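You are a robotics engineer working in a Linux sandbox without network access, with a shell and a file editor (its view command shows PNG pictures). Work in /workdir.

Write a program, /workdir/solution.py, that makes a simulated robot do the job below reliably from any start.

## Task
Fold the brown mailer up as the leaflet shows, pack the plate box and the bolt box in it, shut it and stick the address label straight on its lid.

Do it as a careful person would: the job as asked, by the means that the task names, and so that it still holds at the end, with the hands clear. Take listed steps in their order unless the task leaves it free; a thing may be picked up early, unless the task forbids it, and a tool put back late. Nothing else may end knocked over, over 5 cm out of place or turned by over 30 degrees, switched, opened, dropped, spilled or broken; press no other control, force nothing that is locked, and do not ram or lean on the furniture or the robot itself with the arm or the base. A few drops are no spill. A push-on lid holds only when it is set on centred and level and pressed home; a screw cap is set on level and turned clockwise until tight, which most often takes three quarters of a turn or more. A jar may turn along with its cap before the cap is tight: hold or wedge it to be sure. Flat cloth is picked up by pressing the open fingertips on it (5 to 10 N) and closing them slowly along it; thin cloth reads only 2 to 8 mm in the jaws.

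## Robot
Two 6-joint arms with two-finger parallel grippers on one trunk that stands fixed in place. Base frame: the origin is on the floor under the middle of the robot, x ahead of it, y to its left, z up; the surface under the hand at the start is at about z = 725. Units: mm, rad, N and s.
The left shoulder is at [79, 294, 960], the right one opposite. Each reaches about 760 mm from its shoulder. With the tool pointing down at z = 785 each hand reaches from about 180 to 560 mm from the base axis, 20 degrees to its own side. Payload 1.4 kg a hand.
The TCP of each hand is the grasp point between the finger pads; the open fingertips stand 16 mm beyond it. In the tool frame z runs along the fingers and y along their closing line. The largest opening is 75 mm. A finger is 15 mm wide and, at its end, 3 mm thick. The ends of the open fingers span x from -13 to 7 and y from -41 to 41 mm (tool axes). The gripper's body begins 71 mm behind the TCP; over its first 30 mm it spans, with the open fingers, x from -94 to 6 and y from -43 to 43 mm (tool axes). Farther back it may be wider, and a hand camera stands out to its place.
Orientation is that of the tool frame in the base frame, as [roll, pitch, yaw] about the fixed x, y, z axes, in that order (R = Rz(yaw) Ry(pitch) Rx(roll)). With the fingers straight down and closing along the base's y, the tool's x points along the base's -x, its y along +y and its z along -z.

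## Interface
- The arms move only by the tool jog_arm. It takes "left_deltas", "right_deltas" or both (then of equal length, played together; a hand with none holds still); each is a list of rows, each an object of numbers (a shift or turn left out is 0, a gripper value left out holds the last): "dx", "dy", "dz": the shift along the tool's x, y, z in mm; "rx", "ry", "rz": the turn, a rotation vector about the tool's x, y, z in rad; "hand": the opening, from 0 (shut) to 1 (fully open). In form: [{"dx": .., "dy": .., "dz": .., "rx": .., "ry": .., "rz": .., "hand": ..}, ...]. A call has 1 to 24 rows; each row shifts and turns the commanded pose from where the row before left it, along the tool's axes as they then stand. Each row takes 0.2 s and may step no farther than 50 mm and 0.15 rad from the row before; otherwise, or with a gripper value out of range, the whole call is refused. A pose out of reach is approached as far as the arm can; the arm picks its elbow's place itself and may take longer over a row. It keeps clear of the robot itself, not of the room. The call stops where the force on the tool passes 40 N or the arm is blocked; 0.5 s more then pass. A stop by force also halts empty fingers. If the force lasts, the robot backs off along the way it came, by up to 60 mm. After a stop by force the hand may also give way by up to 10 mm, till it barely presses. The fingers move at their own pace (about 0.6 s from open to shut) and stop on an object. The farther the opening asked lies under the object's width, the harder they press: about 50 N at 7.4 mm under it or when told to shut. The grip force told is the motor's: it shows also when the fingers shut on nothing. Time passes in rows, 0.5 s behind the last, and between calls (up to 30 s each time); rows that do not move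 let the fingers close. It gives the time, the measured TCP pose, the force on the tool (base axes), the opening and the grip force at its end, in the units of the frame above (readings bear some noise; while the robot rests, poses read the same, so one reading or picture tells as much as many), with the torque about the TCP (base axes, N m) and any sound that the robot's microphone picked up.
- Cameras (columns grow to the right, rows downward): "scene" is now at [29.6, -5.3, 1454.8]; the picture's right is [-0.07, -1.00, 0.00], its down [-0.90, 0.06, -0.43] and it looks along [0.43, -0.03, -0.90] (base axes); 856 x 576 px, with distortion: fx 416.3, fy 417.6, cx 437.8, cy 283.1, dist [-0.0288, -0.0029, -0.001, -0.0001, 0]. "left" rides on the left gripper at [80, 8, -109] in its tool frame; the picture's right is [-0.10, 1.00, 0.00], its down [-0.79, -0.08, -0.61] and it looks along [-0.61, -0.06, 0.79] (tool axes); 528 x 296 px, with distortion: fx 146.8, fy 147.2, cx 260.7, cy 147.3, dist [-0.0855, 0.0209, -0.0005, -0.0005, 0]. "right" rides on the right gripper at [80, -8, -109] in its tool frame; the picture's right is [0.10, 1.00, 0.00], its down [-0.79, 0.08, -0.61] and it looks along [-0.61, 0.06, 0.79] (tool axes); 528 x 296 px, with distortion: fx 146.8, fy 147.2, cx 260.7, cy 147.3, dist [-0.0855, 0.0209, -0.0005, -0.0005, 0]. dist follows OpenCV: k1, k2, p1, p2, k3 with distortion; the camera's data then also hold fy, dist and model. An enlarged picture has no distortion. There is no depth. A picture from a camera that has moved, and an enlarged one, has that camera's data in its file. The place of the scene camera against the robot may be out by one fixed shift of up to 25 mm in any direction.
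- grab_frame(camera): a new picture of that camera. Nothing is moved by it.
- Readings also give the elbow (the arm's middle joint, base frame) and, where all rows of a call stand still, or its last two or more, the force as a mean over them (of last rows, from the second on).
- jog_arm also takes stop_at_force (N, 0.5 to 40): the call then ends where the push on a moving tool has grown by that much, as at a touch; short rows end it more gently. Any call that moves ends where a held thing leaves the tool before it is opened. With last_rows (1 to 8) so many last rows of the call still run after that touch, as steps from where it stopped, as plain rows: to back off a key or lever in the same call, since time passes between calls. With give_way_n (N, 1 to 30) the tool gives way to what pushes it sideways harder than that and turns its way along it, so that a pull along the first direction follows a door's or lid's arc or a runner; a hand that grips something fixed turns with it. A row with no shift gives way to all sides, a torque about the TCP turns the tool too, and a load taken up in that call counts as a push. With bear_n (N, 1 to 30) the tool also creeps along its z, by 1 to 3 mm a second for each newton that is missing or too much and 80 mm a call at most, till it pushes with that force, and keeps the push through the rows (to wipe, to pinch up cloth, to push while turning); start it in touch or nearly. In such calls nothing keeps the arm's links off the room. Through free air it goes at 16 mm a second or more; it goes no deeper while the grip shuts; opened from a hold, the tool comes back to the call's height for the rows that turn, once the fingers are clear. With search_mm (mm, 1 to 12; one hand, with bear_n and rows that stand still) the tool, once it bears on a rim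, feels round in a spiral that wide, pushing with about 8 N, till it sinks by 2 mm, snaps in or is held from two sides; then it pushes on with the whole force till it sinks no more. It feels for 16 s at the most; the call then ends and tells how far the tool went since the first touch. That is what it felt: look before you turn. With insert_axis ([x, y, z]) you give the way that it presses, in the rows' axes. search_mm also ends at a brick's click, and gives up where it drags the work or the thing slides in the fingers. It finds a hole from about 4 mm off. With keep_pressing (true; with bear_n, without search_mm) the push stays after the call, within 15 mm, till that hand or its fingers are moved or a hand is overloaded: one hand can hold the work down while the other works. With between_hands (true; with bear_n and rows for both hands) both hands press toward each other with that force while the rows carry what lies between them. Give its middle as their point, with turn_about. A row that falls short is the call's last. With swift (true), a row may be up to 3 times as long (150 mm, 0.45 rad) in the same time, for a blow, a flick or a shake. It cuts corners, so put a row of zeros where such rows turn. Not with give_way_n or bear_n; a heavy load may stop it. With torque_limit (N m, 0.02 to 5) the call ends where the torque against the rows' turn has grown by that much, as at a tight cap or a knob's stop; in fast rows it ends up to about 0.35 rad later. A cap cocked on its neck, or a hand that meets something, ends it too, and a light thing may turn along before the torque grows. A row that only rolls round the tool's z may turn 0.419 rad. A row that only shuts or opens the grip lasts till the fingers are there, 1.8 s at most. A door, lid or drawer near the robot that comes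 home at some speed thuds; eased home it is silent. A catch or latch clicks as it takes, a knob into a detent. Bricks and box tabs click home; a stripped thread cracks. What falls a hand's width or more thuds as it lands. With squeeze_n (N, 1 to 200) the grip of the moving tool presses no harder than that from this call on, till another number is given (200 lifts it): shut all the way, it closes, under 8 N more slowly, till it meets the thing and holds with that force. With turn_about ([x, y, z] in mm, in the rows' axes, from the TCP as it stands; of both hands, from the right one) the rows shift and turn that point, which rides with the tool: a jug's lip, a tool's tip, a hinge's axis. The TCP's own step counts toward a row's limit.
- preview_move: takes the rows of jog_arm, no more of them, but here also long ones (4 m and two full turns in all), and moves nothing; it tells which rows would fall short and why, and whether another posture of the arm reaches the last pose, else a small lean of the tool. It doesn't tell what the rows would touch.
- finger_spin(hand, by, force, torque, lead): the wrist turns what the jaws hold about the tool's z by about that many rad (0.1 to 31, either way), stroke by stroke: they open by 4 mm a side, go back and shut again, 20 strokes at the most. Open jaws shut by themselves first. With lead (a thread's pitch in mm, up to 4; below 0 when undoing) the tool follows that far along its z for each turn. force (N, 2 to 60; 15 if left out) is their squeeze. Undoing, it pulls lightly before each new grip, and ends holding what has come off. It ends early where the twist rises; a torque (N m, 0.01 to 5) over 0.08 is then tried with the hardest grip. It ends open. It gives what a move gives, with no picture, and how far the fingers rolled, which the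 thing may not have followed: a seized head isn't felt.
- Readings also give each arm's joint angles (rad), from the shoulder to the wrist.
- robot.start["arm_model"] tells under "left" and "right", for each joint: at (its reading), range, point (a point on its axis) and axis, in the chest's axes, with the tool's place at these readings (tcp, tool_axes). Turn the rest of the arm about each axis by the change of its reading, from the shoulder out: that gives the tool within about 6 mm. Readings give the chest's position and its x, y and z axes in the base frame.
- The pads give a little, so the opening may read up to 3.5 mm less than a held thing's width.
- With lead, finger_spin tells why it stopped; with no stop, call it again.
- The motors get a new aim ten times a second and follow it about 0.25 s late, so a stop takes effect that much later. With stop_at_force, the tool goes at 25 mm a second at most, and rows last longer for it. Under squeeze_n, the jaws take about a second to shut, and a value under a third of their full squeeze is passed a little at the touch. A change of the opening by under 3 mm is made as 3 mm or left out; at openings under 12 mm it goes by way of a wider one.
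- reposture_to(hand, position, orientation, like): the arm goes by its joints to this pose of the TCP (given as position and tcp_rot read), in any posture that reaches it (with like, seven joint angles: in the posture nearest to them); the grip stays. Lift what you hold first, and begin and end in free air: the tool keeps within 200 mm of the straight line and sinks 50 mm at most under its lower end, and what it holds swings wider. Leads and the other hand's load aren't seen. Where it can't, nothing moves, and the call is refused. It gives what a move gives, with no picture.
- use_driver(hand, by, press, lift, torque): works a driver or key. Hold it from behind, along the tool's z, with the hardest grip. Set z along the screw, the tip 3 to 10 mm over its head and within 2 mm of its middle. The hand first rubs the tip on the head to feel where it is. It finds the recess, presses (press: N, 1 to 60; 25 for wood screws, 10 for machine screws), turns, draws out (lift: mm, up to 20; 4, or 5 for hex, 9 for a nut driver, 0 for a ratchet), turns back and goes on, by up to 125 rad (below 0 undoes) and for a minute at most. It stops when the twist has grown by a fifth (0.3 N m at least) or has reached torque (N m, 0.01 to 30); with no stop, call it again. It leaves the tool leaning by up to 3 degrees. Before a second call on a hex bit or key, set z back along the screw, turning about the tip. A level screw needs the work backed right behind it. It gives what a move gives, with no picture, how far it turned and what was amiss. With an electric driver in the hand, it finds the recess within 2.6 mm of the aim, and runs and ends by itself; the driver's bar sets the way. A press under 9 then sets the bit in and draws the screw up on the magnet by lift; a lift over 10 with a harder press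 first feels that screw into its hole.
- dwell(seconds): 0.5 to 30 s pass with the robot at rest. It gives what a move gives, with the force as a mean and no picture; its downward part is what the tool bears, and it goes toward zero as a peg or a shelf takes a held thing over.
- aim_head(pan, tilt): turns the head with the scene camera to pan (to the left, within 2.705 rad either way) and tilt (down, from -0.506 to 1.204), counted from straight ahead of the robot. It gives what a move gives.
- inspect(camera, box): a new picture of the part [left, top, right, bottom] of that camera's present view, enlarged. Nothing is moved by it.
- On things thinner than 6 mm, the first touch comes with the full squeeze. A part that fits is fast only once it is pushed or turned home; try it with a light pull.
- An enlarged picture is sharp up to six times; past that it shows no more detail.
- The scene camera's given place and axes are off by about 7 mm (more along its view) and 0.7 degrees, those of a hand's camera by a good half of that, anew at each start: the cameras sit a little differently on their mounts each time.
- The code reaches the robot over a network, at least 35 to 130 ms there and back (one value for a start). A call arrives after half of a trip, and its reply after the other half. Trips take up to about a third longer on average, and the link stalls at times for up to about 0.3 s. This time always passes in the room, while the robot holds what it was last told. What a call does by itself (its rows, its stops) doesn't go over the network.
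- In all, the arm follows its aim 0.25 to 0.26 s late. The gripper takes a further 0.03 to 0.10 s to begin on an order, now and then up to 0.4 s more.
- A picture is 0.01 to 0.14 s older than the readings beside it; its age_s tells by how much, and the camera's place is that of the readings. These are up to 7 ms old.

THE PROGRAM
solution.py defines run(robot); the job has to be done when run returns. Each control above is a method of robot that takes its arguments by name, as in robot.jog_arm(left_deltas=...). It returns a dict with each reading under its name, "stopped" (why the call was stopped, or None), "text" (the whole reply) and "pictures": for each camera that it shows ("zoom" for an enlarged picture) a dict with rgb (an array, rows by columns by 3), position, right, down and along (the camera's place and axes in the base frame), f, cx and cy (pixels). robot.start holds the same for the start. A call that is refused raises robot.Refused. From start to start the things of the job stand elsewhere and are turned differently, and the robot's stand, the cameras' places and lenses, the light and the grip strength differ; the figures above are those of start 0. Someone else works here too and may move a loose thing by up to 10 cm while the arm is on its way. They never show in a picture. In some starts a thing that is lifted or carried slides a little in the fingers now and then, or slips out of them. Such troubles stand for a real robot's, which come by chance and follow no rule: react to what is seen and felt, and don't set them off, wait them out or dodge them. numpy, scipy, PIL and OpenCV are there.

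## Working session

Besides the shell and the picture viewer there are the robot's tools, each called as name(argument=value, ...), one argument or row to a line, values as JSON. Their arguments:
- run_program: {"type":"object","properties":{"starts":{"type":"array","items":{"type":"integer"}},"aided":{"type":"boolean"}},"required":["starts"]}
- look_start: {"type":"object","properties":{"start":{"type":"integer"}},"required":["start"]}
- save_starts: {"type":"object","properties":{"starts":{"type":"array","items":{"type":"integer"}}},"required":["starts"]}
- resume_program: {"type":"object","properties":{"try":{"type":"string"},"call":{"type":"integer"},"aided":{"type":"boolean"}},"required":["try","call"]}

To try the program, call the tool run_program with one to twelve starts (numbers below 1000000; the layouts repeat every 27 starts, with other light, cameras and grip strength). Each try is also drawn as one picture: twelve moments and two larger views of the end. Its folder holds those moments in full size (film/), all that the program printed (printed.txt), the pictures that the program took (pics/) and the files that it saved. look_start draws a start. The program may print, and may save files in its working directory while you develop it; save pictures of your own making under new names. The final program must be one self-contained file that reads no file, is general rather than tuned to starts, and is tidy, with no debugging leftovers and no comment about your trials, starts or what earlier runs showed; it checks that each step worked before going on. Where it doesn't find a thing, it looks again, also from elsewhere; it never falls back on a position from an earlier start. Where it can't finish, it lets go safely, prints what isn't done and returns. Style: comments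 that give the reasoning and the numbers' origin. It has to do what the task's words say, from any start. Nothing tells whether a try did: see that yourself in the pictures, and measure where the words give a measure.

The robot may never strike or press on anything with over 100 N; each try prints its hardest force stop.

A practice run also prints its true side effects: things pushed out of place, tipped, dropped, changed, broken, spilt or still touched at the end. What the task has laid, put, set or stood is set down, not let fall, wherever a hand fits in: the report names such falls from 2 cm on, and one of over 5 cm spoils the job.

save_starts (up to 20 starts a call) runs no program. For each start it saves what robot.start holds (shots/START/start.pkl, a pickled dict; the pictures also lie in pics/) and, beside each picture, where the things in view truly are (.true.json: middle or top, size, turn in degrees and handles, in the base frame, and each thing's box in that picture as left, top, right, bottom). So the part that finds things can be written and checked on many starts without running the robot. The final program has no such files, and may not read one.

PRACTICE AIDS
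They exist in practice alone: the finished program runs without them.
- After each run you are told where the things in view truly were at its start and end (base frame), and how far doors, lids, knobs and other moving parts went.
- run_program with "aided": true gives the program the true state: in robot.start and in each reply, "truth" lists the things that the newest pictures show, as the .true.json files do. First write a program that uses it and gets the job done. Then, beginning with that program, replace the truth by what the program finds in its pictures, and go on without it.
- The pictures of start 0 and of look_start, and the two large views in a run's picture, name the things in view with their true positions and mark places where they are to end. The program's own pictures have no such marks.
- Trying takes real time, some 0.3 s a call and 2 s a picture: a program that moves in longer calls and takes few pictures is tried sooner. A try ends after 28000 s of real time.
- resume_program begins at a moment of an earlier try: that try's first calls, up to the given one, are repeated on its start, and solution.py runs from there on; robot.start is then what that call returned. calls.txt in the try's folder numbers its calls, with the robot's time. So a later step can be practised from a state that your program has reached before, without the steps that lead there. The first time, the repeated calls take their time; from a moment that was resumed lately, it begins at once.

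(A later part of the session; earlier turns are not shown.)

```bash
cd /workdir; cat dryall.sh; cat build.sh; cat whole.py; cat devlayer.py; cat src/o_fold.py
```

```text
#!/bin/bash
cd /workdir; cp solution.py tmp/sol_dry.py; mkdir -p tmp/dryout; rm -f tmp/dryout/*
export SOL=/workdir/tmp/sol_dry.py OMP_NUM_THREADS=1 OPENBLAS_NUM_THREADS=1
printf "%s\n" ${STARTS:-$(seq 0 26)} | xargs -P ${P:-2} -I{} sh -c "nice python3 dry.py {} '==|WARN|arrange|slide|route|grip|pusher cost|attempt [0-9]{3}|NEAR.*(box|feeder|leaflet)|holder' > tmp/dryout/{}.txt 2>&1"
echo done > tmp/dryout/done
#!/bin/bash
# ./build.sh exp.py : core + dev layer + experiment -> solution.py
cd /workdir; cat src/[a-y]_*.py > core.py
if [ -n "$1" ]; then cat core.py devlayer.py $1 > solution.py; else cat core.py src/z_*.py > solution.py; fi
@guarded
def run(robot):
    job = begin(robot); TRACE[0] = 0; WATCH[:] = ['plate box', 'bolt box', 'address label']
    for step in (job.get_ready, job.fold_walls, lambda: job.fold_side('left'), lambda: job.fold_side('right'), job.pack_boxes, job.shut, job.label):
        job.persist(step)
    job.finish()
    job.snap('done')

# ================= development layer =================
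import os, sys, json, pickle, time
sys.path.insert(0, '/workdir')
import dev
from dev import log
np.set_printoptions(precision=0, suppress=True, linewidth=200)
Job.dry = 'DRY' in os.environ
TRUTH = {}
SHORT = {'front wall': 'front', 'back wall': 'back', 'outer wall': 'outer', 'wall top': 'top', 'inner wall': 'inner', 'lid wing': 'wing', 'tuck flap': 'tuck'}
def pname(n):
    n = n.replace('brown mailer ', '')
    for a, b in SHORT.items(): n = n.replace(a, b)
    return n
def sname(n): return pname(n).replace('left ', 'L').replace('right ', 'R').replace('front ear', 'fe').replace('back ear', 'be')
class Counted:
    def __init__(s, robot): s._r = robot; s.n = 0; s.start = robot.start; s.Refused = robot.Refused; s.take(robot.start)
    def take(s, r):
        for t in r.get('truth') or []: TRUTH[t['name']] = t
        if r.get('truth'): LAST[0] = r['truth']
        if 'zoom' in (r.get('pictures') or {}): PICS[0] = r['pictures']['zoom']
    def __getattr__(s, k):
        f = getattr(s._r, k)
        def g(*a, **kw):
            r = f(*a, **kw); s.n += 1; s.take(r); return r
        return g
VERB = [0]; SEEN = {}
def vlog(*a):
    with open('verbose.txt', 'a') as f: print(re.sub(r' +', ' ', ' '.join(map(str, a)).replace('. ', ' ').replace('.]', ']').replace('[ ', '[')), file=f)
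def log(*a): dev.log(*a); vlog(*a)
def moved():
    out = [f"{sname(n)}={t['now']:.0f}" for n, t in sorted(TRUTH.items()) if 'now' in t and abs(t['now'] - SEEN.get(n, 0)) > 1.5 and not SEEN.update({n: t['now']})]
    t = TRUTH.get('brown mailer')
    if t:
        v = np.r_[t['centre'], 2 * t['yaw']]
        if np.abs(v - SEEN.get('m', 0)).max() > 2.5: SEEN['m'] = v; out.append(f"M{np.array(t['centre'])}{t['yaw']:.0f}")
    return '| ' + ' '.join(out) if out else ''
_jog = Rig.call
def jog(s, control, **kw):
    _jog(s, control, **kw); r = s.reading
    if control != 'jog_arm' and 'click' not in r['text']: return
    extra = [l for l in r['text'].split('\n') if l and not l.startswith(('left_', 'right_', 'chest', 'time', 'head', 'left joints', 'right joints'))]
    extra = [e for e in extra if not e.startswith('stops so far')]
    if extra: log(f"{r['time_s']:.0f}s", *[e[:200] for e in extra])
    if r.get('stopped') and 'held thing' not in r['stopped']:
        vlog('   STOP', *[f"{h[0]} F{s.force(h)} T{np.array(r[h + '_wrist_torque']) * 10} q{np.degrees(r[h + '_joint angles'])} m{s.margin(h, *s.pose(h)):.2f}" for h in HANDS], str({k: v for k, v in kw.items() if 'deltas' not in k}))
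Rig.call = jog
_go = Rig.go
def go(s, paths, **kw):
    ln = sys._getframe(1); ln = ln.f_back if ln.f_code.co_name in ('play', 'touch', 'press') else ln
    where = f"{ln.f_code.co_name}:{ln.f_lineno}"
    if Job.dry:
        for h, path in paths.items():
            path = path if isinstance(path, list) else [path]
            m = s.margin(h, *stack(path)).min()
            cm = [s.arms[h].command(a) for a in path]
            mc = s.margin(h, np.array([c[0] for c in cm]), np.array([c[1] for c in cm])).min()
            g = min(gap(arm_balls(s.arms[h], *c, a.opening or 0), arm_balls(s.arms[OTHER[h]], *s.commanded[OTHER[h]], s.opening(OTHER[h]))) for a, c in zip(path, cm)) if h == list(paths)[0] else 99
            if min(m, mc) < 0.08 or g < 15: log('WARN', where, h, f'margin {m:.2f} cmd {mc:.2f} gap {g:.0f}')
    if Job.dry and JOB.mailer is not None and ln.f_code.co_name != 'travel':
        for h, path in paths.items():
            if h == JOB.holding: continue
            path = path if isinstance(path, list) else [path]
            for a in path:
                c, r = s.balls(h, a, a.opening if a.opening is not None else s.opening(h)); far = np.linalg.norm(c - a.point, axis=1) > 50
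                for n, cloud in JOB.things.items():
                    d = (cKDTree(cloud).query(c)[0] - r).min()
                    if d < 10: log('NEAR', where, h, n, f'{d:.0f}', JOB.mailer.local(a.point))
                for n in PANELS:
                    d = (cKDTree(JOB.mailer(card_points(JOB.angles, [n]))).query(c[far])[0] - r[far]).min()
                    if d < 6: log('NEAR', where, h, n, f'{d:.0f}', JOB.mailer.local(a.point))
    _go(s, paths, **kw)
    if not Job.dry and JOB.mailer is not None:
        vlog(f"{s.reading['time_s']:.0f}s {where}", *[f"{h[0]} e{JOB.mailer.R.T @ (s.tip(h, s.aims[h].at) - s.aims[h].point)} F{JOB.mailer.R.T @ s.force(h)} w{s.opening(h):.0f}/{s.reading[h + '_gripper_force']:.0f}" + (f" lag{s.commanded[h][0] - s.read(h)[0]}{np.degrees(rotvec(s.commanded[h][1] @ s.read(h)[1].T))} q{np.degrees(s.reading[h + '_joint angles'])}" if VERB[0] > 1 else '') for h in HANDS if h in paths or h == JOB.holding], moved())
Rig.go = go
def note(s, *t): log('  ', *t)
Job.note = note
STRIP = []; DEC = [0]; ONLY = ['']
def addstrip(rgb, tag):
    im = cv2.resize(np.ascontiguousarray(rgb[:, :, ::-1]), (480, 323), interpolation=cv2.INTER_AREA)
    im = (255 * (im / 255.) ** 0.7).astype('uint8'); cv2.putText(im, f'{len(STRIP)} {tag}', (5, 22), 0, 0.7, (0, 255, 255), 2); STRIP.append(im)
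    k = (len(STRIP) - 1) // 12 * 12; L = STRIP[k:]; L = L + [im * 0] * (-len(L) % 4)
    cv2.imwrite(f'strip{k // 12}.jpg', np.vstack([np.hstack(L[i:i + 4]) for i in range(0, len(L), 4)]))
def snap(s, tag='', at=(0, 0, 50), half=120, cam='scene', box=None):
    if s.dry: return
    if cam == 'scene':
        if not hasattr(s, '_scene'): s._scene = s.robot.grab_frame(camera='scene')['pictures']['scene']
        u, v = dev.project(s._scene, s.mailer(*at))[0]; hv = half * 576 / 856
        u = np.clip(u, half, 856 - half); v = np.clip(v, hv, 575 - hv); box = [u - half, v - hv, u + half, v + hv]
    r = s.robot.inspect(camera=cam, box=[int(b) for b in box]) if box is not None else s.robot.grab_frame(camera=cam)
    addstrip(r['pictures']['zoom' if box is not None else cam]['rgb'], tag); tr = r.get('truth') or []
    log(f"SNAP {len(STRIP) - 1} {s.rig.reading['time_s']:.0f}s {tag}:", *sorted(f"{sname(t['name'])}={t['now']:.{DEC[0]}f}" for t in tr if 'now' in t and abs(t['now']) > 1.5 and re.search(ONLY[0], t['name'])),
        *[f"| {t['centre']} yaw {t['yaw']:.0f} tilt {t['tilt']}" for t in tr if t['name'] == 'brown mailer'],
        *[f"| {t['name'][:5]} {Frame(TRUTH['brown mailer']['centre'], TRUTH['brown mailer']['yaw']).local(t['centre'])} {wrap(2 * (t['yaw'] - TRUTH['brown mailer']['yaw'])) / 2:.1f} t{t.get('tilt')}" for t in tr if t['name'] in WATCH])
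WATCH = []
Job.snap = snap
def block(centre, yaw, size):
    g = np.meshgrid(*[np.linspace(-a / 2, a / 2, int(a / 12) + 2) for a in size])
    return Frame(centre, yaw)(np.stack(g, -1).reshape(-1, 3))
def true_look(s, fresh=True):
    if s.dry and s.mailer is not None: return
    if fresh and not s.dry: s.robot.grab_frame(camera='scene')
    t = TRUTH['brown mailer']; s.mailer = Frame([*t['centre'][:2], 725.], t['yaw'])
    for k in ('plate box', 'bolt box'):
        if k in TRUTH: t = TRUTH[k]; s.things[k] = block(t['centre'], t['yaw'], t['size'])
    if 'address label' in TRUTH and 'feeder' not in s.things:
        t = TRUTH['address label']; f = Frame([*t['centre'][:2], 762], t['yaw'])
        s.things['feeder'] = np.vstack([block(f(0, 46, 0), f.yaw, (120, 118, 75)), block(f(0, 0, 38), f.yaw, (90, 75, 1))])
    for n, t in TRUTH.items():
        if 'now' in t: s.angles[pname(n)] = t['now']
def shift(job, hand, spot, goal, n=8):
    a = job.mailer
    job.slide(hand, spot, [Frame(a.origin + (goal.origin - a.origin) * t, a.yaw + wrap(goal.yaw - a.yaw) * t) for t in np.linspace(0, 1, n)[1:]])
def begin(robot, state=None):
    global JOB
    robot = Counted(robot); robot.start = dict(robot.start)
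    if 'arm_model' not in robot.start: robot.start['arm_model'] = pickle.load(open('/workdir/shots/0/start.pkl', 'rb'))['arm_model']
    if 'scene' not in robot.start.get('pictures', {}) or 'left' not in robot.start['pictures']: robot.start['pictures'] = pickle.load(open('/workdir/shots/0/start.pkl', 'rb'))['pictures']
    JOB = job = Job(robot); job.base_calls = 0; job.gauge = None
    if state:
        d = pickle.load(open(state, 'rb'))
        job.rig.commanded = d['cmd']; job.rig.aims = {h: Aim(*a) for h, a in d['aims'].items()}; job.mailer = Frame(*d['mailer']); job.angles = d['angles']; job.things = d['things']; job.blocks = {k: Block(*v) for k, v in d.get('blocks', {}).items()}; job.base_calls = d['n']; job.holding = d.get('holding'); job.edge = d.get('edge', 0); job.tried = d.get("tried", []); job.locked = d.get('locked', {h for h in HANDS if job.bent(f'{h} outer', f'{h} top', f'{h} inner') > 250})
        for h, e in d.get('errors', {}).items(): job.rig.arms[h].errors = e
        job.scene_error = d.get('scene_error', job.scene_error); job.scene = d.get('scene', job.scene); job.rig.mounts = d.get('mounts', job.rig.mounts); job.gauge = d.get('gauge')
        for k, v in d['truth'].items(): TRUTH.setdefault(k, v)
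        if Job.dry: robot._r.set(d['cmd'], d['open'])
    return job
def mark(job, name, quiet=False):
    n = job.base_calls + job.robot.n
    pickle.dump(dict(cmd=job.rig.commanded, aims={h: (a.point, a.R, a.opening, a.force, a.at) for h, a in job.rig.aims.items()}, mailer=(job.mailer.origin, job.mailer.yaw),
                     angles=job.angles, things=job.things, blocks={k: (b.centre, b.R, b.size) for k, b in job.blocks.items()}, n=n, holding=job.holding, edge=job.edge, tried=job.tried, locked=job.locked, errors={h: job.rig.arms[h].errors for h in HANDS}, scene_error=job.scene_error, scene=job.scene, mounts=job.rig.mounts, gauge=job.gauge, truth=TRUTH, open={h: job.rig.opening(h) for h in HANDS}), open(f'{name}_{n}.pkl', 'wb'))
    open('marks.txt', 'a').write(f'{name} {n}\n')
def overlay(job, view, card, tag=''):
    im = np.ascontiguousarray(view.rgb.astype('uint8')); k = 960 / im.shape[1]; im = cv2.resize(im, None, fx=k, fy=k, interpolation=cv2.INTER_CUBIC)
    keep, points, pixels, normals, on = card.rim(view)
    for p, o in zip(pixels, on): cv2.circle(im, tuple(np.round(((p + .5) * k - .5) * 8).astype(int)), 12, (0, 0, 255) if o else (255, 0, 0), -1, cv2.LINE_AA, 3)
    addstrip(im, tag)
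LOOKS = [0]
def shown(job, view, card, doubts):
    T = {pname(t['name']): t['now'] for t in LAST[0] if 'now' in t}
    if SHOW[0] > 1 or (SHOW[0] and doubts): overlay(job, view, card, job.what)
    log('      true/seen', *[f"{sname(n)}={T[n]:.0f}/{card.angles[n]:.0f}{'!' if abs(T[n] - card.angles[n]) > 9 else ''}" for n in sorted(T) if abs(T[n] - job.told.get(n, 0)) > 2.5 or abs(T[n] - card.angles[n]) > 9],
        *[f"| err {card.frame.origin[:2] - t['centre'][:2]} {wrap(card.frame.yaw - t['yaw']):.1f}" for t in LAST[0] if t['name'] == 'brown mailer'])
    job.told = {**job.told, **T}; LOOKS[0] += 1
    pickle.dump(dict(png=cv2.imencode('.png', PICS[0]['rgb'])[1], pic={k: v for k, v in PICS[0].items() if k != 'rgb'}, balls=view.balls, error=job.scene_error, mailer=(job.mailer.origin, job.mailer.yaw),
                     prior=job.angles, doubts=doubts, truth=T, what=job.what, place=[(t['centre'], t['yaw']) for t in LAST[0] if t['name'] == 'brown mailer']), open(f'look{LOOKS[0]:02d}.pkl', 'wb'))
Job.told = {}; Job.what = ''; PICS = [None]
def begun(job, what, count):
    job.what = re.sub('^the | is not| does not', '', what)[:22]
    log(f"== {job.rig.reading['time_s']:.0f}s {job.what}{' RETRY' * bool(count)}")
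    if not count and not job.dry: mark(job, re.sub(' ', '_', job.what), quiet=True)
Job.begun = begun
SHOW = [1]; LAST = [[]]
Job.shown = shown
_look = Job.look
Job.look = lambda s, *a, **k: 1.0 if s.dry else _look(s, *a, **k)
def true_things(job):
    m, a = job.mailer, dict(job.angles); job.mailer = None; true_look(job, False)
    if m is not None: job.mailer, job.angles = m, a
def tr(job, tag, hand='left', cam=True):
    r = job.rig.reading
    tag = f"{tag} w{r[hand + '_gripper_width']:.0f} F{job.mailer.R.T @ job.rig.force(hand)}"
    if cam: job.snap(tag, cam=hand, box=[170, 90, 360, 218])
    else: job.snap(tag)

TRACE = [1]
Job.trace = lambda job, tag, hand: tr(job, tag, hand, TRACE[0] == 2) if TRACE[0] else None
if Job.dry:
    _pose = Rig.pose
    Rig.pose = lambda s, h: (s.aims[h].tcp, s.aims[h].R) if hasattr(s, 'aims') else _pose(s, h)
def home(job): job.park()
def guarded(f):
    def run(robot):
        if Job.dry: return f(robot)
        t0 = time.time()
        try: f(robot)
        except Exception as e:
            import traceback
            log('CRASH', repr(e)[:200], *[f'{t.name}:{t.lineno}' for t in traceback.extract_tb(e.__traceback__)][1:])
            try: JOB.snap('crash')
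            except Exception: pass
        log(f'END real {time.time() - t0:.0f}s cpu {time.process_time():.0f}s sim {JOB.rig.reading["time_s"]:.0f}s calls {JOB.robot.n}')
    return run

def seen_block(job, view, block):
    if not SHOW[0] or job.dry: return
    im = np.ascontiguousarray(view.rgb.astype('uint8')); k = 960 / im.shape[1]; im = cv2.resize(im, None, fx=k, fy=k, interpolation=cv2.INTER_CUBIC)
    for p in block.rim(view)[1]: cv2.circle(im, tuple(np.round(((p + .5) * k - .5) * 8).astype(int)), 12, (255, 0, 0), -1, cv2.LINE_AA, 3)
    addstrip(im, 'block')
Job.seen_block = seen_block
if Job.dry:
    fit_block = lambda view, name, block, *a: (block, 1.0, 1.0)
    def dry_sight(job, names, camera='scene'):
        for n in names:
            t = TRUTH['address label' if n == 'label' else n]
            if n not in job.blocks: job.remember(n, Block(t['centre'], yawed(t['yaw']), SIZES[n]))
            if n == 'label' and n not in job.things: job.remember(n, Block(job.mailer(LABEL_SPOT), job.mailer.R, SIZES[n]))
        return []
    Job.sight = dry_sight
    def dry_find(job):
        t = TRUTH['brown mailer']; job.mailer = Frame([*t['centre'][:2], 725.], t['yaw'])
    Job.find_mailer = dry_find
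    Job.calibrate = lambda job: True
    _edge = locate_edge
    def locate_leaflet(view, z):
        e = _edge(view, z); f = TRUTH['address label']['centre']; y1 = np.clip(f[1] + 250, -150, 50)
        P = np.array([(e + 440, y, z + h) for y in np.arange(y1 - 420, y1, 10) for h in (0, 40, 80)] + [(x, y1, z + h) for x in np.arange(e + 440, 900, 10) for h in (0, 40, 80)])
< truncated lines 224-280 >
...shifts)) for _ in range(nips))
        self.pry(move, 44, -1 if nips else next(shifts))
        self.let_go(move.hand)
        self.let_go(OTHER[move.hand])
        self.angles[name] = 18
        self.park()
        self.review(sweep(name, 0, 40))
        return self.raised(name)

    def raised(self, name):
        """A well pried flap springs back to 16 degrees or more; the look can take a flat one for up to 11."""
        return name in self.tried and self.bent(name) > max(16.5 - self.tried.count(name), 12)

    def fold_front(self):
        if self.bent("front") < 25:
            pries = [Pry(hand, crease("front", {}, x=SIDE[hand] * 45), 62, vec(-SIDE[hand], 0, 0), 35, True) for hand in HANDS]
            # A pry that has failed twice is left to the other hand, if that has room for it.
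            fresh = [pry for pry in pries if self.tried.count(("front", pry.hand)) < 2]
            if not self.start_flap("front", fresh if len(fresh) == 1 and self.best_place(fresh[0].work)[1] > 5 else pries, 6):
                return
        moves = [FrontFold(hand, self.bent("front")) for hand in HANDS]
        move = moves[self.arrange(*[move.work for move in moves])]
        hand = move.hand
        self.travel(hand, move.entry[0].placed(self.mailer))
        self.hold(OTHER[hand], BASE, lambda x, y: abs(x + SIDE[hand] * 30) + 2 * y, move.work[hand], move.shapes)
        self.play(hand, move.entry, step=10)
        self.track(hand, move.arc, step=10)
        self.rig.wait(8)
        self.trace("over", hand)
        self.play(hand, move.out, step=15)
        self.angles["front"] = 81
        self.let_go(OTHER[hand])

    def fold_back(self):
        ready = lambda move: not move.flat or self.bent(f"{move.hand} wing") > 25

        def score(move):
            pry = np.inf if ready(move) else max(self.best_place(pry.work)[0] for pry in move.pries)
            return min(pry, self.best_place(move.work)[0]) - 6 * self.tried.count(move.hand)
        move = max((BackFold(hand, self.angles) for hand in HANDS), key=score)
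        hand, grip = move.hand, move.grip
        self.tried.append(hand)
        if not ready(move) and not self.start_flap(f"{hand} wing", move.pries, 1):
            return
        self.arrange(move.work)
        self.travel(hand, move.entry[0].placed(self.mailer))
        self.hold(OTHER[hand], BASE, lambda x, y: abs(x) - 2 * y, move.first[::2], [{"back": a} for a in (70, 86)])
        self.play(hand, move.entry, step=10)
        self.play(hand, move.pinch[:-1], step=10)
        self.play(hand, move.pinch[-1:] * 3, squeeze_n=12)
        if self.rig.opening(hand) < 1 and not self.dry:
            raise Blocked("the wing is not between the fingers")
        self.track(hand, move.first, step=12)
        self.trace("up", hand)
        # The lid would come down on a hand that stands on the base, so that hand moves to the side flap.
        self.play(hand, [grip(a) for a in (74, 64, 54, 44)], step=20)
        self.let_go(OTHER[hand], 70)
        self.angles["back"], self.holding = 44, hand
        stand = max(move.stands, key=lambda stand: min(self.room(OTHER[hand], [stand, stand.moved(25 * UP)], ["base"]), 7))
        self.note(f"stand {stand.point} {stand.R[:, 2] * 10}")
        self.stand(OTHER[hand], stand.moved(0), 26)
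        self.track(hand, move.second, step=12)
        self.rig.wait(8)
        self.trace("over", hand)
        self.play(hand, [grip(a) for a in np.linspace(move.over, 82, 7)], step=20)
        self.play(hand, [grip(82).moved(0, 30)] * 2, squeeze_n=200)
        self.play(hand, [grip(82).moved(-60 * grip(82).R[:, 2], 30)], step=15)
        self.angles.update({"back": 81, f"{hand} wing": 5})
        self.let_go(OTHER[hand])

    def pusher(self, hand, stations):
        """Aims for a shut fingertip at each station (point, push, the card's shape there; mailer frame).
        Of all chains of attitudes, it takes the one that keeps best clear of card, things and joint limits."""
        rig, R = self.rig, self.mailer.R @ ATTITUDES
        other, costs = rig.balls(OTHER[hand]), []
        for k, (point, push, shape) in enumerate(stations):
            tree = cKDTree(np.vstack([self.mailer(card_points(shape)), *self.things.values()]))
            # Neither edge of the triangular finger may pass through the card.
            edges = np.vstack([R @ edge for edge in (vec(0, 0, -1), unit(vec(-1, 0, -1)))])
            crossed = Card(self.mailer, shape).cast(self.mailer(point), edges).min(1).reshape(2, -1).min(0) < 100
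            cost = 2e4 * crossed
            # The first station must also be open to a hand that comes in along its fingers.
            for back in (0,) if k else (0, 25, 55):
                tcp = self.mailer(point) - np.einsum("nij,nj->ni", R, leading(ATTITUDES, push)) - back * R[..., 2]
                margin = rig.margin(hand, tcp, R)
                cost += (40 * np.maximum(0.35 - margin, 0)) ** 2 + 2e5 * np.maximum(0.08 - margin, 0)
                good = cost < cost.min() + 2e4
                centres, radii = balls = arm_balls(rig.arms[hand], tcp[good], R[good], 0)
                free = np.minimum(tree.query(centres, distance_upper_bound=70)[0], centres[..., 2] - self.table) - radii
                # The farther a part is from the fingertip, the less sure its place.
                need = np.minimum(0.35 * (np.linalg.norm(centres - self.mailer(point), axis=-1) - 10), 25)
                cost[good] += (np.maximum(need - free, 0) ** 2 * 8 / (np.maximum(need, 0) + 3)).max(1) + np.maximum(45 - gap(balls, other), 0) ** 2
            costs.append(cost)
        chain = cheapest_chain(costs, SWING_COST)[0]
        self.note(f"pusher cost {cheapest_chain(costs, SWING_COST)[1]:.0f}", *[f"{np.degrees(np.arctan2(*R[1::-1, 2])):.0f}/{np.degrees(np.arccos(-R[2, 2])):.0f}/{np.degrees(np.arctan2(*R[1::-1, 0])):.0f}" for R in ATTITUDES[chain]])
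        return [Aim(point, R, 0, push, leading(R, push)) for (point, push, _), R in zip(stations, ATTITUDES[chain])]

    def steady(self, hand):
        """Lets the hand hold the mailer by its own side."""
        if self.locked:
            self.hold_wall(hand)
        elif not self.holding:
            self.hold(hand, FLAPS[hand], lambda x, y: abs(x), force=18)

    def push_flap(self, hand, name, over, rest, spot, force, seconds=5):
        """Pushes the standing flap `name` to the angle `over` by a finger on `spot` (panel, x, y), keeps it
        there till the crease has set, and backs out. It should spring back to `rest`."""
        self.steady(OTHER[hand])
        start = self.angles.get(name, 0)
        way = np.sign(over - start)

        def station(angle, behind, force):
            shape = {**self.angles, name: angle}
            point, normal = outside(shape, *spot, behind if way > 0 else -behind - CARD)
            return point, way * force * normal, shape
        angles = np.linspace(start + 5 * way, over, int(abs(over - start) / 14) + 2)
        first, *arc = self.pusher(hand, [station(start, 18, 1e-3)] + [station(a, 0, force) for a in angles])
        clear = first.moved(-55 * first.R[:, 2])
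        self.approach(hand, clear)
        self.play(hand, [first], step=15)
        self.track(hand, arc, 3, step=12)
        self.rig.wait(seconds)
        self.play(hand, [a.moved(0) for a in arc[::-1]] + [first, clear], step=25)
        self.angles[name] = rest
        self.trace("done", hand)

    def fold_ear(self, hand, wall):
        name = f"{hand} {wall} ear"
        self.push_flap(hand, name, 158, 90, (name, SIDE[hand] * 149, 86 if wall == "back" else -86), 1.0)

    def right_wall(self, hand, wall):
        spot = (f"{hand} wing", SIDE[hand] * 128, 195) if wall == "back" else ("front", SIDE[hand] * 70, -108)
        self.push_flap(hand, wall, 96, 79, spot, 1.0 if wall == "back" else 3.0, 1)

    def turn_wing(self, move):
        rig, hand = self.rig, move.hand
        grip = lambda *a: move.grip(*a).placed(self.mailer)
        self.approach(hand, move.grip(move.first, 40, 55))
        mend = rig.settle(hand, grip(move.first, 40))
        rig.go({hand: [mend(grip(move.first))] * 3}, squeeze_n=200)
        self.trace("pinched", hand)
        rig.go({hand: [mend(grip(a)) for a in np.linspace(move.first, move.over, 20)]}, swing=0.14)
        rig.wait(5)
        self.trace("over", hand)
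        rig.go({hand: [grip(a) for a in np.linspace(move.over, move.last, 8)] + [grip(move.last, 36)] * 2 + [grip(move.last, 36, 55)]}, swing=0.14)
        self.angles[f"{hand} wing"] = move.last

    def flatten_wing(self, hand):
        # Bent back, the wing springs forward by about 17 degrees.
        move = lambda: WingFold(hand, self.angles, -20, -2)
        self.arrange(together({hand: move().work[hand]}, self.handle() or SideRoll(hand).stand))
        self.steady(OTHER[hand])
        self.look()
        self.turn_wing(move())

    def roll_side(self, hand):
        move = SideRoll(hand, self.bent(f"{hand} outer"), self.bent(f"{hand} top", f"{hand} inner"))
        rig, root = self.rig, move.root
        self.arrange(together(move.work, self.handle() or move.stand))
        self.travel(hand, move.entry[0].placed(self.mailer))
        if self.locked:
            self.hold_wall(OTHER[hand])
        else:
            self.hold(OTHER[hand], BASE, lambda x, y: abs(x + 50 * SIDE[hand]) + abs(y), move.work[hand], [move.shape(90, 90)], force=18)
        self.look()
        self.play(hand, move.entry, step=10)
        # On its right way the finger keeps within 10 mm of its aims.
        self.track(hand, move.lift, 4, slack=18, step=12)
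        self.trace("lifted", hand)
        self.track(hand, move.bend, slack=18, step=10)
        # The inner wall passes the ears only while the outer one stands within 84 to 91 degrees.
        for shift in np.outer((0, 3, -3, 6, -6), root.flat):
            bias = np.zeros(3)
            for aim in move.close[:-3]:
                for _ in range(3):
                    self.play(hand, [aim.moved(bias + shift, force=aim.force)], step=6)
                    miss = aim.point + shift - self.mailer.local(rig.tip(hand, fingertip(aim.R, root.flat, rig.opening(hand))))
                    bias = np.clip(bias + 0.8 * miss * (1, 0, 0.6) * (not self.dry), (-15, 0, -5), (15, 0, 8))
                    if abs(miss[0]) < 1.6 and miss[2] > -4:
                        break
                if miss[2] < -8:
                    self.trace(f"jam {miss}", hand)
                    break
            else:
                break
        self.play(hand, [a.moved(bias * (1, 0, 0) + shift, force=a.force) for a in move.close[-3:]], step=6)
        return move

    def latch_side(self, move, latched):
        """Rolling the hand about its palm works as a cam, and draws the inner wall down into its slots."""
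        rig, hand = self.rig, move.hand
        x, y = self.mailer.local(rig.tip(hand, PALM))[0], move.palm[1]
        excess = 0.0

        def press(roll, force, squeeze, opening=0):
            """The hand sinks as the wall gives, so the force is fed forward from where it has got to; gives
            how far it sank. The robot stops with over 22 N on the palm, or near the other arm; neither does harm."""
            nonlocal excess
            palm = np.clip(self.mailer.local(rig.tip(hand, PALM)), (x, y - 9, 0), (x, y + 5, np.inf))
            aim = Aim(palm, move.attitude(roll), opening, -max(force - excess, 4) * UP, PALM).placed(self.mailer)
            if rig.margin(hand, *rig.arms[hand].command(aim)) > 0.02 or roll < 10:
                try:
                    rig.go({hand: [aim] * 2}, step=8, swing=0.04, squeeze_n=float(squeeze))
                    excess = np.clip(excess + 0.6 * (rig.force(hand)[2] - force - 2) * (force > 15), 0, 8)
                except Blocked as reason:
                    if "force" in str(reason):
                        raise
                    excess = min(excess + 3, 8)
            return palm[2] - self.mailer.local(rig.tip(hand, PALM))[2]
        press(0, 8, 35, 13)
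        for force, squeeze in ((20, 26), (20, 32), (22, 28), (22, 34), (24, 30), (24, 38)):
            for part in (0.5, 0.8, 1, 1, 1, 1):
                if latched() or press(7, part * (force - 2), 9) < 2.5 and part == 1:
                    break
            # Outer wall, ears and inner wall read 9 mm or more.
            if rig.opening(hand) < 7.5 and not latched() and not self.dry:
                raise Blocked("the side wall is not between the fingers")
            # A hard squeeze by an upright hand would only lever the wall's top up against the palm.
            for roll in (5, 10, 15, 20, 24, 28, 32):
                if not latched():
                    press(roll, force, np.interp(roll, (5, 20), (15, squeeze)))
        self.trace(f"latch {roll} {force} clicks {rig.clicks}", hand)
        rig.clicks += self.dry
        if not latched():
            raise Blocked("the tabs do not click")
        # The tabs click as they enter, and a straight press drives them home. The load comes off
        # before the jaws open, or the hand would drop onto the wall.
        roll = 0.7 * np.degrees(np.linalg.norm(rotvec(rig.pose(hand)[1].T @ self.mailer.R @ move.attitude(0))))
        press(roll, 4, 20)
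        rig.open(hand, max(rig.opening(hand) + 4, 22))
        excess = 0.0
        for force in (6, 16, 22):
            press(3, force, 200, 22)
        # The hand stays on the finished wall, to hold the box and to move it.
        self.release()
        for roll in (3, 8, 8):
            press(roll, 14, 200, 4)
        self.holding = hand

    def close_side(self, hand):
        """The tabs' click is the proof of a locked wall; its folds hide each other from the camera."""
        clicks = self.rig.clicks

        def latched():
            if self.rig.clicks > clicks:
                self.locked.add(hand)
                self.angles.update(locked_shape([hand]))
            return hand in self.locked
        try:
            self.latch_side(self.roll_side(hand), latched)
        finally:
            latched()

    def release(self):
        """Takes the hand that holds the mailer off it."""
        rig, hand = self.rig, self.holding
        if not hand:
            return
        aim = rig.aims[hand]
        if np.array_equal(aim.at, PALM):
            # The fingers reach deep down both faces of the wall, so they leave it in their own plane.
            rig.go({hand: aim.moved(0, force=-4 * UP)}, step=12)
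            here = rig.here(hand, PALM).moved(0, 44)
            up = unit(UP - here.R[:, 1] * here.R[2, 1])
            rig.go({hand: [here.moved(0, force=-4 * UP)] * 3 + [here, here.moved(25 * up)]}, step=8)
        elif rig.opening(hand) < 20:
            rig.go({hand: [aim.moved(0)] + [aim.moved(0, 26)] * 2}, step=8)
        self.let_go(hand, 70)
        self.travel(hand, self.home(hand))
```

```bash
cd /workdir; nproc; (time (STARTS="3 4 11" timeout 500 ./dryall.sh; python3 drysum.py 3 4 11)) 2>&1 | tail -30
```

```text
2
3 sl7 lsc:route-49 bws:route7 bws:worth12 pbp:grip0,0,-10 bbp:grip2,-0,-10
4 sl7 :Wtravel lsc:route7 rsc:Wdraw bws:route-2 bws:worth-14 bws:Wtrack pbp:grip0,0,-10 bbp:grip3,-0,-9 rwf:worth-1 KeyError: 'plate box'
11 sl5 bws:route8 bws:worth11 pbp:grip-2,0,-10 bbp:grip5,-0,-9 pbp:Wdraw N:draw/bolt 2

real	4m53.597s
user	7m23.870s
sys	0m8.688s
```

```bash
cd /workdir; tail -15 tmp/dryout/4.txt | cut -c1-220; sed -n 1,45p src/o_fold.py; cat src/s_steps.py
```

```text
    step()
    ~~~~^^
  File "/workdir/tmp/sol_dry.py", line 2805, in <lambda>
    self.ensure(f"the {name} is not packed", lambda: self.stowed(name), lambda: self.pack(name), tries=5)
                                                                                ~~~~~~~~~^^^^^^
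  File "/workdir/tmp/sol_dry.py", line 2442, in pack
    self.pick(name)
    ~~~~~~~~~^^^^^^
  File "/workdir/tmp/sol_dry.py", line 2369, in pick
    block, (grip, flip, room) = self.blocks[name], self.choose_grip(name)
                                                   ~~~~~~~~~~~~~~~~^^^^^^
  File "/workdir/tmp/sol_dry.py", line 2329, in choose_grip
    block, best, cloud = self.blocks[name], (-np.inf,), self.things.pop(name)
                                                        ~~~~~~~~~~~~~~~^^^^^^
KeyError: 'plate box'

    def track(self, hand, aims, stride=2, slack=np.inf, **options):
        """Plays pushes a few at a time, each time making up for how far the soft arm has fallen short.
        That is done along the push only: friction ties the finger to the card in the other ways."""
        bias = 0.0
        for k in range(0, len(aims), stride):
            part = aims[k:k + stride]
            self.play(hand, [a.moved(bias * unit(a.force), force=a.force) for a in part], **options)
            miss = part[-1].point - self.mailer.local(self.rig.tip(hand, part[-1].at))
            way = unit(part[-1].force)
            bias = np.clip(bias + 0.7 * miss @ way * (not self.dry), -20, 20)
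            self.trace(f"miss {miss} bias {bias:.0f}", hand)
            if np.linalg.norm(miss - min(miss @ way, 0) * way) > slack:
                raise Blocked("the finger is held back")

    def pry(self, move, roll, shift):
        """Rolls the hand by `roll` degrees, standing `shift` mm farther out. Tells whether the flap then
        presses on the finger."""
        rig, hand, stand, inner, wide = self.rig, move.hand, move.stand.moved(shift * move.hinge.flat), move.inner, move.wide
        axis, push = self.mailer.R @ np.cross(move.hinge.flat, move.hinge.raised), -20 * UP
        # The squeeze draws the inner fingertip towards the crease, so the arm pulls against that.
        pull = push - move.pull * self.mailer.R @ move.hinge.flat
        rolled = lambda angle, opening, force: Aim(pivot.point, turn(axis * np.radians(angle)) @ pivot.R, opening, force, inner(max(opening, move.length + 2)))
        self.play(hand, [stand.moved(8 * UP)], step=8)
        miss = (stand.point - self.mailer.local(rig.tip(hand, stand.at))) * (1 - UP)
        both = Aim(stand.tcp + move.R @ inner(0) + miss, move.R, wide, at=inner(0))
        self.play(hand, [both.moved(3 * UP), both, both.moved(0, force=-10 * UP)], step=8)
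        for _ in range(2):
            rig.go({hand: rig.here(hand, inner(0.8 * wide)).moved(0, force=push)}, step=8)
        # The inner fingertip slides at about 14 N. The jaws are told an opening at which they press so
        # hard with that tip still inside the crease; left to shut, they would draw it onto the flap.
        rig.go({hand: [rig.aims[hand].moved(0, move.length + move.spare + more, pull) for more in (3.5, 3.5, 0, 0)]}, squeeze_n=200)
        pivot = rig.here(hand, inner(move.length + 2))
        rig.go({hand: [rolled(a, move.length + (move.spare if a < 20 else -2.6), pull) for a in np.linspace(0, roll, 8)]}, swing=0.05)
        risen = rig.squeeze(hand) > 1.5
        rig.go({hand: [rolled(roll, wide, push)] * 2 + [rolled(a, wide, push / 2) for a in np.linspace(roll, 1, 4)]}, swing=0.1)
        self.let_go(hand, 14)
        return risen or self.dry

    def start_flap(self, name, moves, nips):
        """Pries the named flap in one of the given ways, while the other hand holds the base. The first
        hold on the edge is only as deep as the card is thick, so a stiff flap is raised a little first, in
        up to `nips` goes; then the finger can take it from lower down. Tells whether it stays up."""
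        move = moves[self.arrange(*[move.work for move in moves])]
        self.hold(OTHER[move.hand], BASE, lambda x, y: abs(x + 40 * SIDE[move.hand]) + abs(y), move.work[move.hand],

    # ------------------------------------------------------------ the steps and their checks

    def recover(self, reason):
        """Lets go of the mailer, backs the hands out along their fingers and upwards, and parks them."""
        print(f"Backing out at {self.rig.reading['time_s']:.0f} s: {reason}")
        rig, hands, self.holding = self.rig, sorted(HANDS, key=lambda hand: hand == self.holding), None
        empty = lambda hand: not self.carried or hand != self.carried.hand
        for _ in range(4):
            low = [hand for hand in hands if rig.tip(hand)[2] < self.table + 260 and np.linalg.norm(rig.tip(hand) - self.home(hand).point) > 40]
            for hand in low:
                with contextlib.suppress(Blocked):
                    rig.go({hand: rig.here(hand)}, step=12)
                if empty(hand):
                    rig.open(hand, min(rig.opening(hand) + 14, OPEN))
            for hand in low:
                here = rig.here(hand)
                ways = [[here.moved(-back * here.R[:, 2]), here.moved(up * UP - back * here.R[:, 2])]
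                        for back, up in ((35, 45), (35, 15), (10, 45), (0, 30))]
                way = max(ways, key=lambda way: min(self.reach(hand, way), 0.03))
                # A hand at the end of its reach is left to `park`, which takes it back by its joints.
                with contextlib.suppress(Blocked):
                    rig.go({hand: way if self.reach(hand, way) > -0.03 else here}, step=12)
                    # Card that has sprung open and wedged itself between the fingers is set down again.
                    if empty(hand) and rig.squeeze(hand) > 2.5:
                        rig.go({hand: [way[0], here] + [here.moved(0, OPEN)] * 3 + way}, step=12)
            try:
                for hand in hands:
                    self.travel(hand, self.home(hand))
                return
            except Blocked:
                self.note("BLOCKED recover")
                hands.reverse()
        raise GiveUp("an arm is stuck")

    def review(self, *doubts, place=(6, 2)):
        """Measures the mailer anew, and searches for it if it is not where it was."""
        before, doubts = (self.mailer, self.angles), [shapes for shapes in doubts if locked_shape(self.locked).keys().isdisjoint(shapes[0])]
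        options = [(self.look(*doubts, place=place), self.mailer, self.angles)]
        # Some 60 % or more of the outline are found where the mailer is, and 10 % by chance.
        for aside, enough in ((400, 0.6), (560, 0.35)):
            if max(option[0] for option in options) > enough:
                break
            self.release()
            self.park(aside)
            view, guesses = self.view("scene"), []
            for shape in [{}] + [shape for shapes in doubts[:1] for shape in shapes]:
                self.mailer, self.angles = before[0], {**before[1], **shape}
                guesses.append((*self.search(view), self.angles))
            for self.mailer, _, self.angles in sorted(guesses, key=lambda guess: -guess[1])[:2]:
                options.append((self.look(*doubts, place=(15, 4)), self.mailer, self.angles))
        matched, self.mailer, self.angles = max(options, key=lambda option: option[0])
        if matched < 0.35:
            raise GiveUp("the mailer is not to be seen")

    def ensure(self, what, done, step, *doubts, tries=4, anyway=False, needed=True):
        """Takes `step` till a look at the mailer shows that it is `done`; with `anyway` once in any case."""
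        for count in range(tries + 1):
            if (count == tries or not anyway) and done() or count == tries and not needed:
                return
            if count == tries:
                raise GiveUp(what)
            self.begun(what, count)
            try:
                step()
                anyway = False
                self.park()
            except Blocked as reason:
                self.note(f"BLOCKED {what}: {reason}")
                self.trace("blocked", "left")
                self.recover(reason)
            self.review(*doubts)

    def persist(self, step):
        """Takes up a step again if a move between its checked parts was stopped. What is done is not redone."""
        for _ in range(3):
            try:
                return step()
            except Blocked as reason:
                self.note(f"BLOCKED step: {reason}")
                trouble = str(reason)
                self.recover(reason)
        raise GiveUp(trouble)

    def finish(self):
        """Leaves the hands clear."""
        try:
            if self.carried:
                self.put_back()
            self.release()
            self.park()
        except Blocked as reason:
            with contextlib.suppress(GiveUp):
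                self.recover(reason)

    def begun(self, what, count):
        pass

    def get_ready(self):
        for _ in range(3):
            self.park()
            self.find_mailer()
            self.note_room()
            if self.calibrate():
                self.look()
                self.note_room()
                return
        raise GiveUp("the hands' cameras do not show the mailer")

    def note_room(self):
        view = self.view("scene")
        self.edge, self.things["leaflet"] = locate_edge(view, self.table), locate_leaflet(view, self.table)
        self.survey(list(SIZES))
        self.park()

    def within(self, low, high, crease):
        return lambda: low <= self.bent(crease) <= high

    def fold_walls(self):
        # The inner side walls can be pried only while nothing else stands in the hand's way.
        for hand in HANDS:
            inner = f"{hand} inner"
            pries = [Pry(hand, crease(inner, {}), 61, way * AWAY, lean) for lean in (22, 40) for way in (1, -1)]
            self.ensure(f"the {hand} side does not come off the table", lambda: self.raised(inner), lambda: self.start_flap(inner, pries, 0), tries=6)
        # Once an ear is folded in, it keeps its wall from being overfolded; so a poor fold is mended now.
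        for least, tries in ((66, 6), (74, 2)):
            self.ensure("the front wall does not stand", self.within(least, 110, "front"), self.fold_front, sweep("front", 0, 80, 10), tries=tries, needed=tries > 2)
        self.ensure("the back wall does not stand", self.within(66, 110, "back"), self.fold_back,
                    [{"back": angle, "lid": lid} for angle in range(0, 81, 10) for lid in (0, 15) if angle >= 2 * lid],
                    *[sweep(f"{hand} wing", -20, 40) for hand in HANDS], *[sweep(f"{hand} back ear", -40, 20) for hand in HANDS], tries=6)

    def fold_side(self, hand):
        move, wing = SideRoll(hand), f"{hand} wing"
        # A wall that leans out is seen edge-on, and looks like one that leans in; but none springs back to over 85.
        walls = {wall: sweep(wall, 55, 85, 10) for wall in ("back", "front")}

        def attempt():
            ears = together(move.ear, self.handle() or move.stand)
            if min(self.bent(f"{hand} {wall} ear") for wall in ("back", "front")) < 72:
                self.arrange(together(ears, move.work) if self.best_place(together(ears, move.work))[1] > 5 else ears)
            for wall, shapes in walls.items():
                ear = f"{hand} {wall} ear"
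                self.ensure(f"the {ear} is not folded in", self.within(72, 115, ear), lambda: self.fold_ear(hand, wall),
                            sweep(ear, -40, 120), shapes, sweep(wing, -20, 60))
            # The inner wall passes 3 mm before an upright lid. Till a side is locked, the lid leans back.
            self.ensure(f"the {wing} is in the way", self.within(-40, 9 if self.locked else 14, wing), lambda: self.flatten_wing(hand),
                        sweep(wing, -20, 60), walls["back"], tries=2, needed=False)
            if not self.locked:
                # Pushing ears and wing makes the walls sink, till the first side holds them.
                for wall, shapes in walls.items():
                    self.ensure(f"the {wall} wall has sunk", self.within(73, 115, wall), lambda: self.right_wall(hand, wall), shapes, sweep(wing, -20, 60),
                                tries=2, anyway=self.bent(wall) < 78, needed=False)
                self.release()
            self.begun(f"{hand} side roll", 0)
            self.close_side(hand)
        self.ensure(f"the {hand} side wall is not locked", lambda: hand in self.locked, attempt,
                    [move.shape(up, over) for up in (0, 25, 50, 70) for over in (25, 50, 80, 110, 140)], *walls.values(), tries=5)

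    def pack_boxes(self):
        for name in ("plate box", "bolt box"):
            self.ensure(f"the {name} is not packed", lambda: self.stowed(name), lambda: self.pack(name), tries=5)

    def shut(self):
        """Shuts the box at a place where the label can be laid on it too."""
        for hand in HANDS:
            wing = f"{hand} wing"
            self.ensure(f"the {wing} is not folded in", self.within(78, 110, wing), lambda: self.fold_wing(hand), sweep(wing, -20, 120))
        shutting = together(TuckFold(self.angles).work, LidFold({**self.angles, "tuck": 68}).work, {"right": [front_grip("right")]})
        self.arrange(*[together(shutting, grip.work) for grip in self.label_grips()])
        if self.bent("lid") < 20:
            # The boxes slide about as the mailer is moved, and a wing would come down on one that lies at a wall.
            self.pack_boxes()
        self.ensure("the tuck is not folded", lambda: self.bent("tuck") > 50, self.fold_tuck, sweep("lid", -30, 30, 10), sweep("tuck", 0, 100))
        self.ensure("the lid is not shut", lambda: self.bent("lid") > 70, self.fold_lid,
                    [{"lid": angle, "tuck": 78 if angle < 70 else 90} for angle in range(0, 91, 10)])
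        self.press_lid()

    def press_lid(self):
        # The camera may take a lid that stands ajar for a shut one; a fingertip on it feels the difference.
        self.ensure("the lid does not stay shut", lambda: self.bent("lid") > 86 and self.ajar < 8,
                    lambda: self.dab([vec(0, -35, 64)], 11), sweep("lid", 60, 90, 10))

    def label(self):
        self.ensure("the label is not on the lid", self.labelled, self.stick_label, tries=5)
        label = self.blocks["label"]
        spots = [self.mailer.local(label(x, y, 0)) for y in (25, 0, -25) for x in (-30, 0, 30)]
        self.ensure("the label is not pressed on", self.labelled, lambda: self.dab(spots, 11), sweep("lid", 70, 90, 10), anyway=True)
        self.press_lid()
        # Straight, to a careful eye, is within 5 degrees.
        if abs(wrap(self.blocks["label"].yaw - self.mailer.yaw)) > 5:
            raise GiveUp("the label does not lie straight")
```

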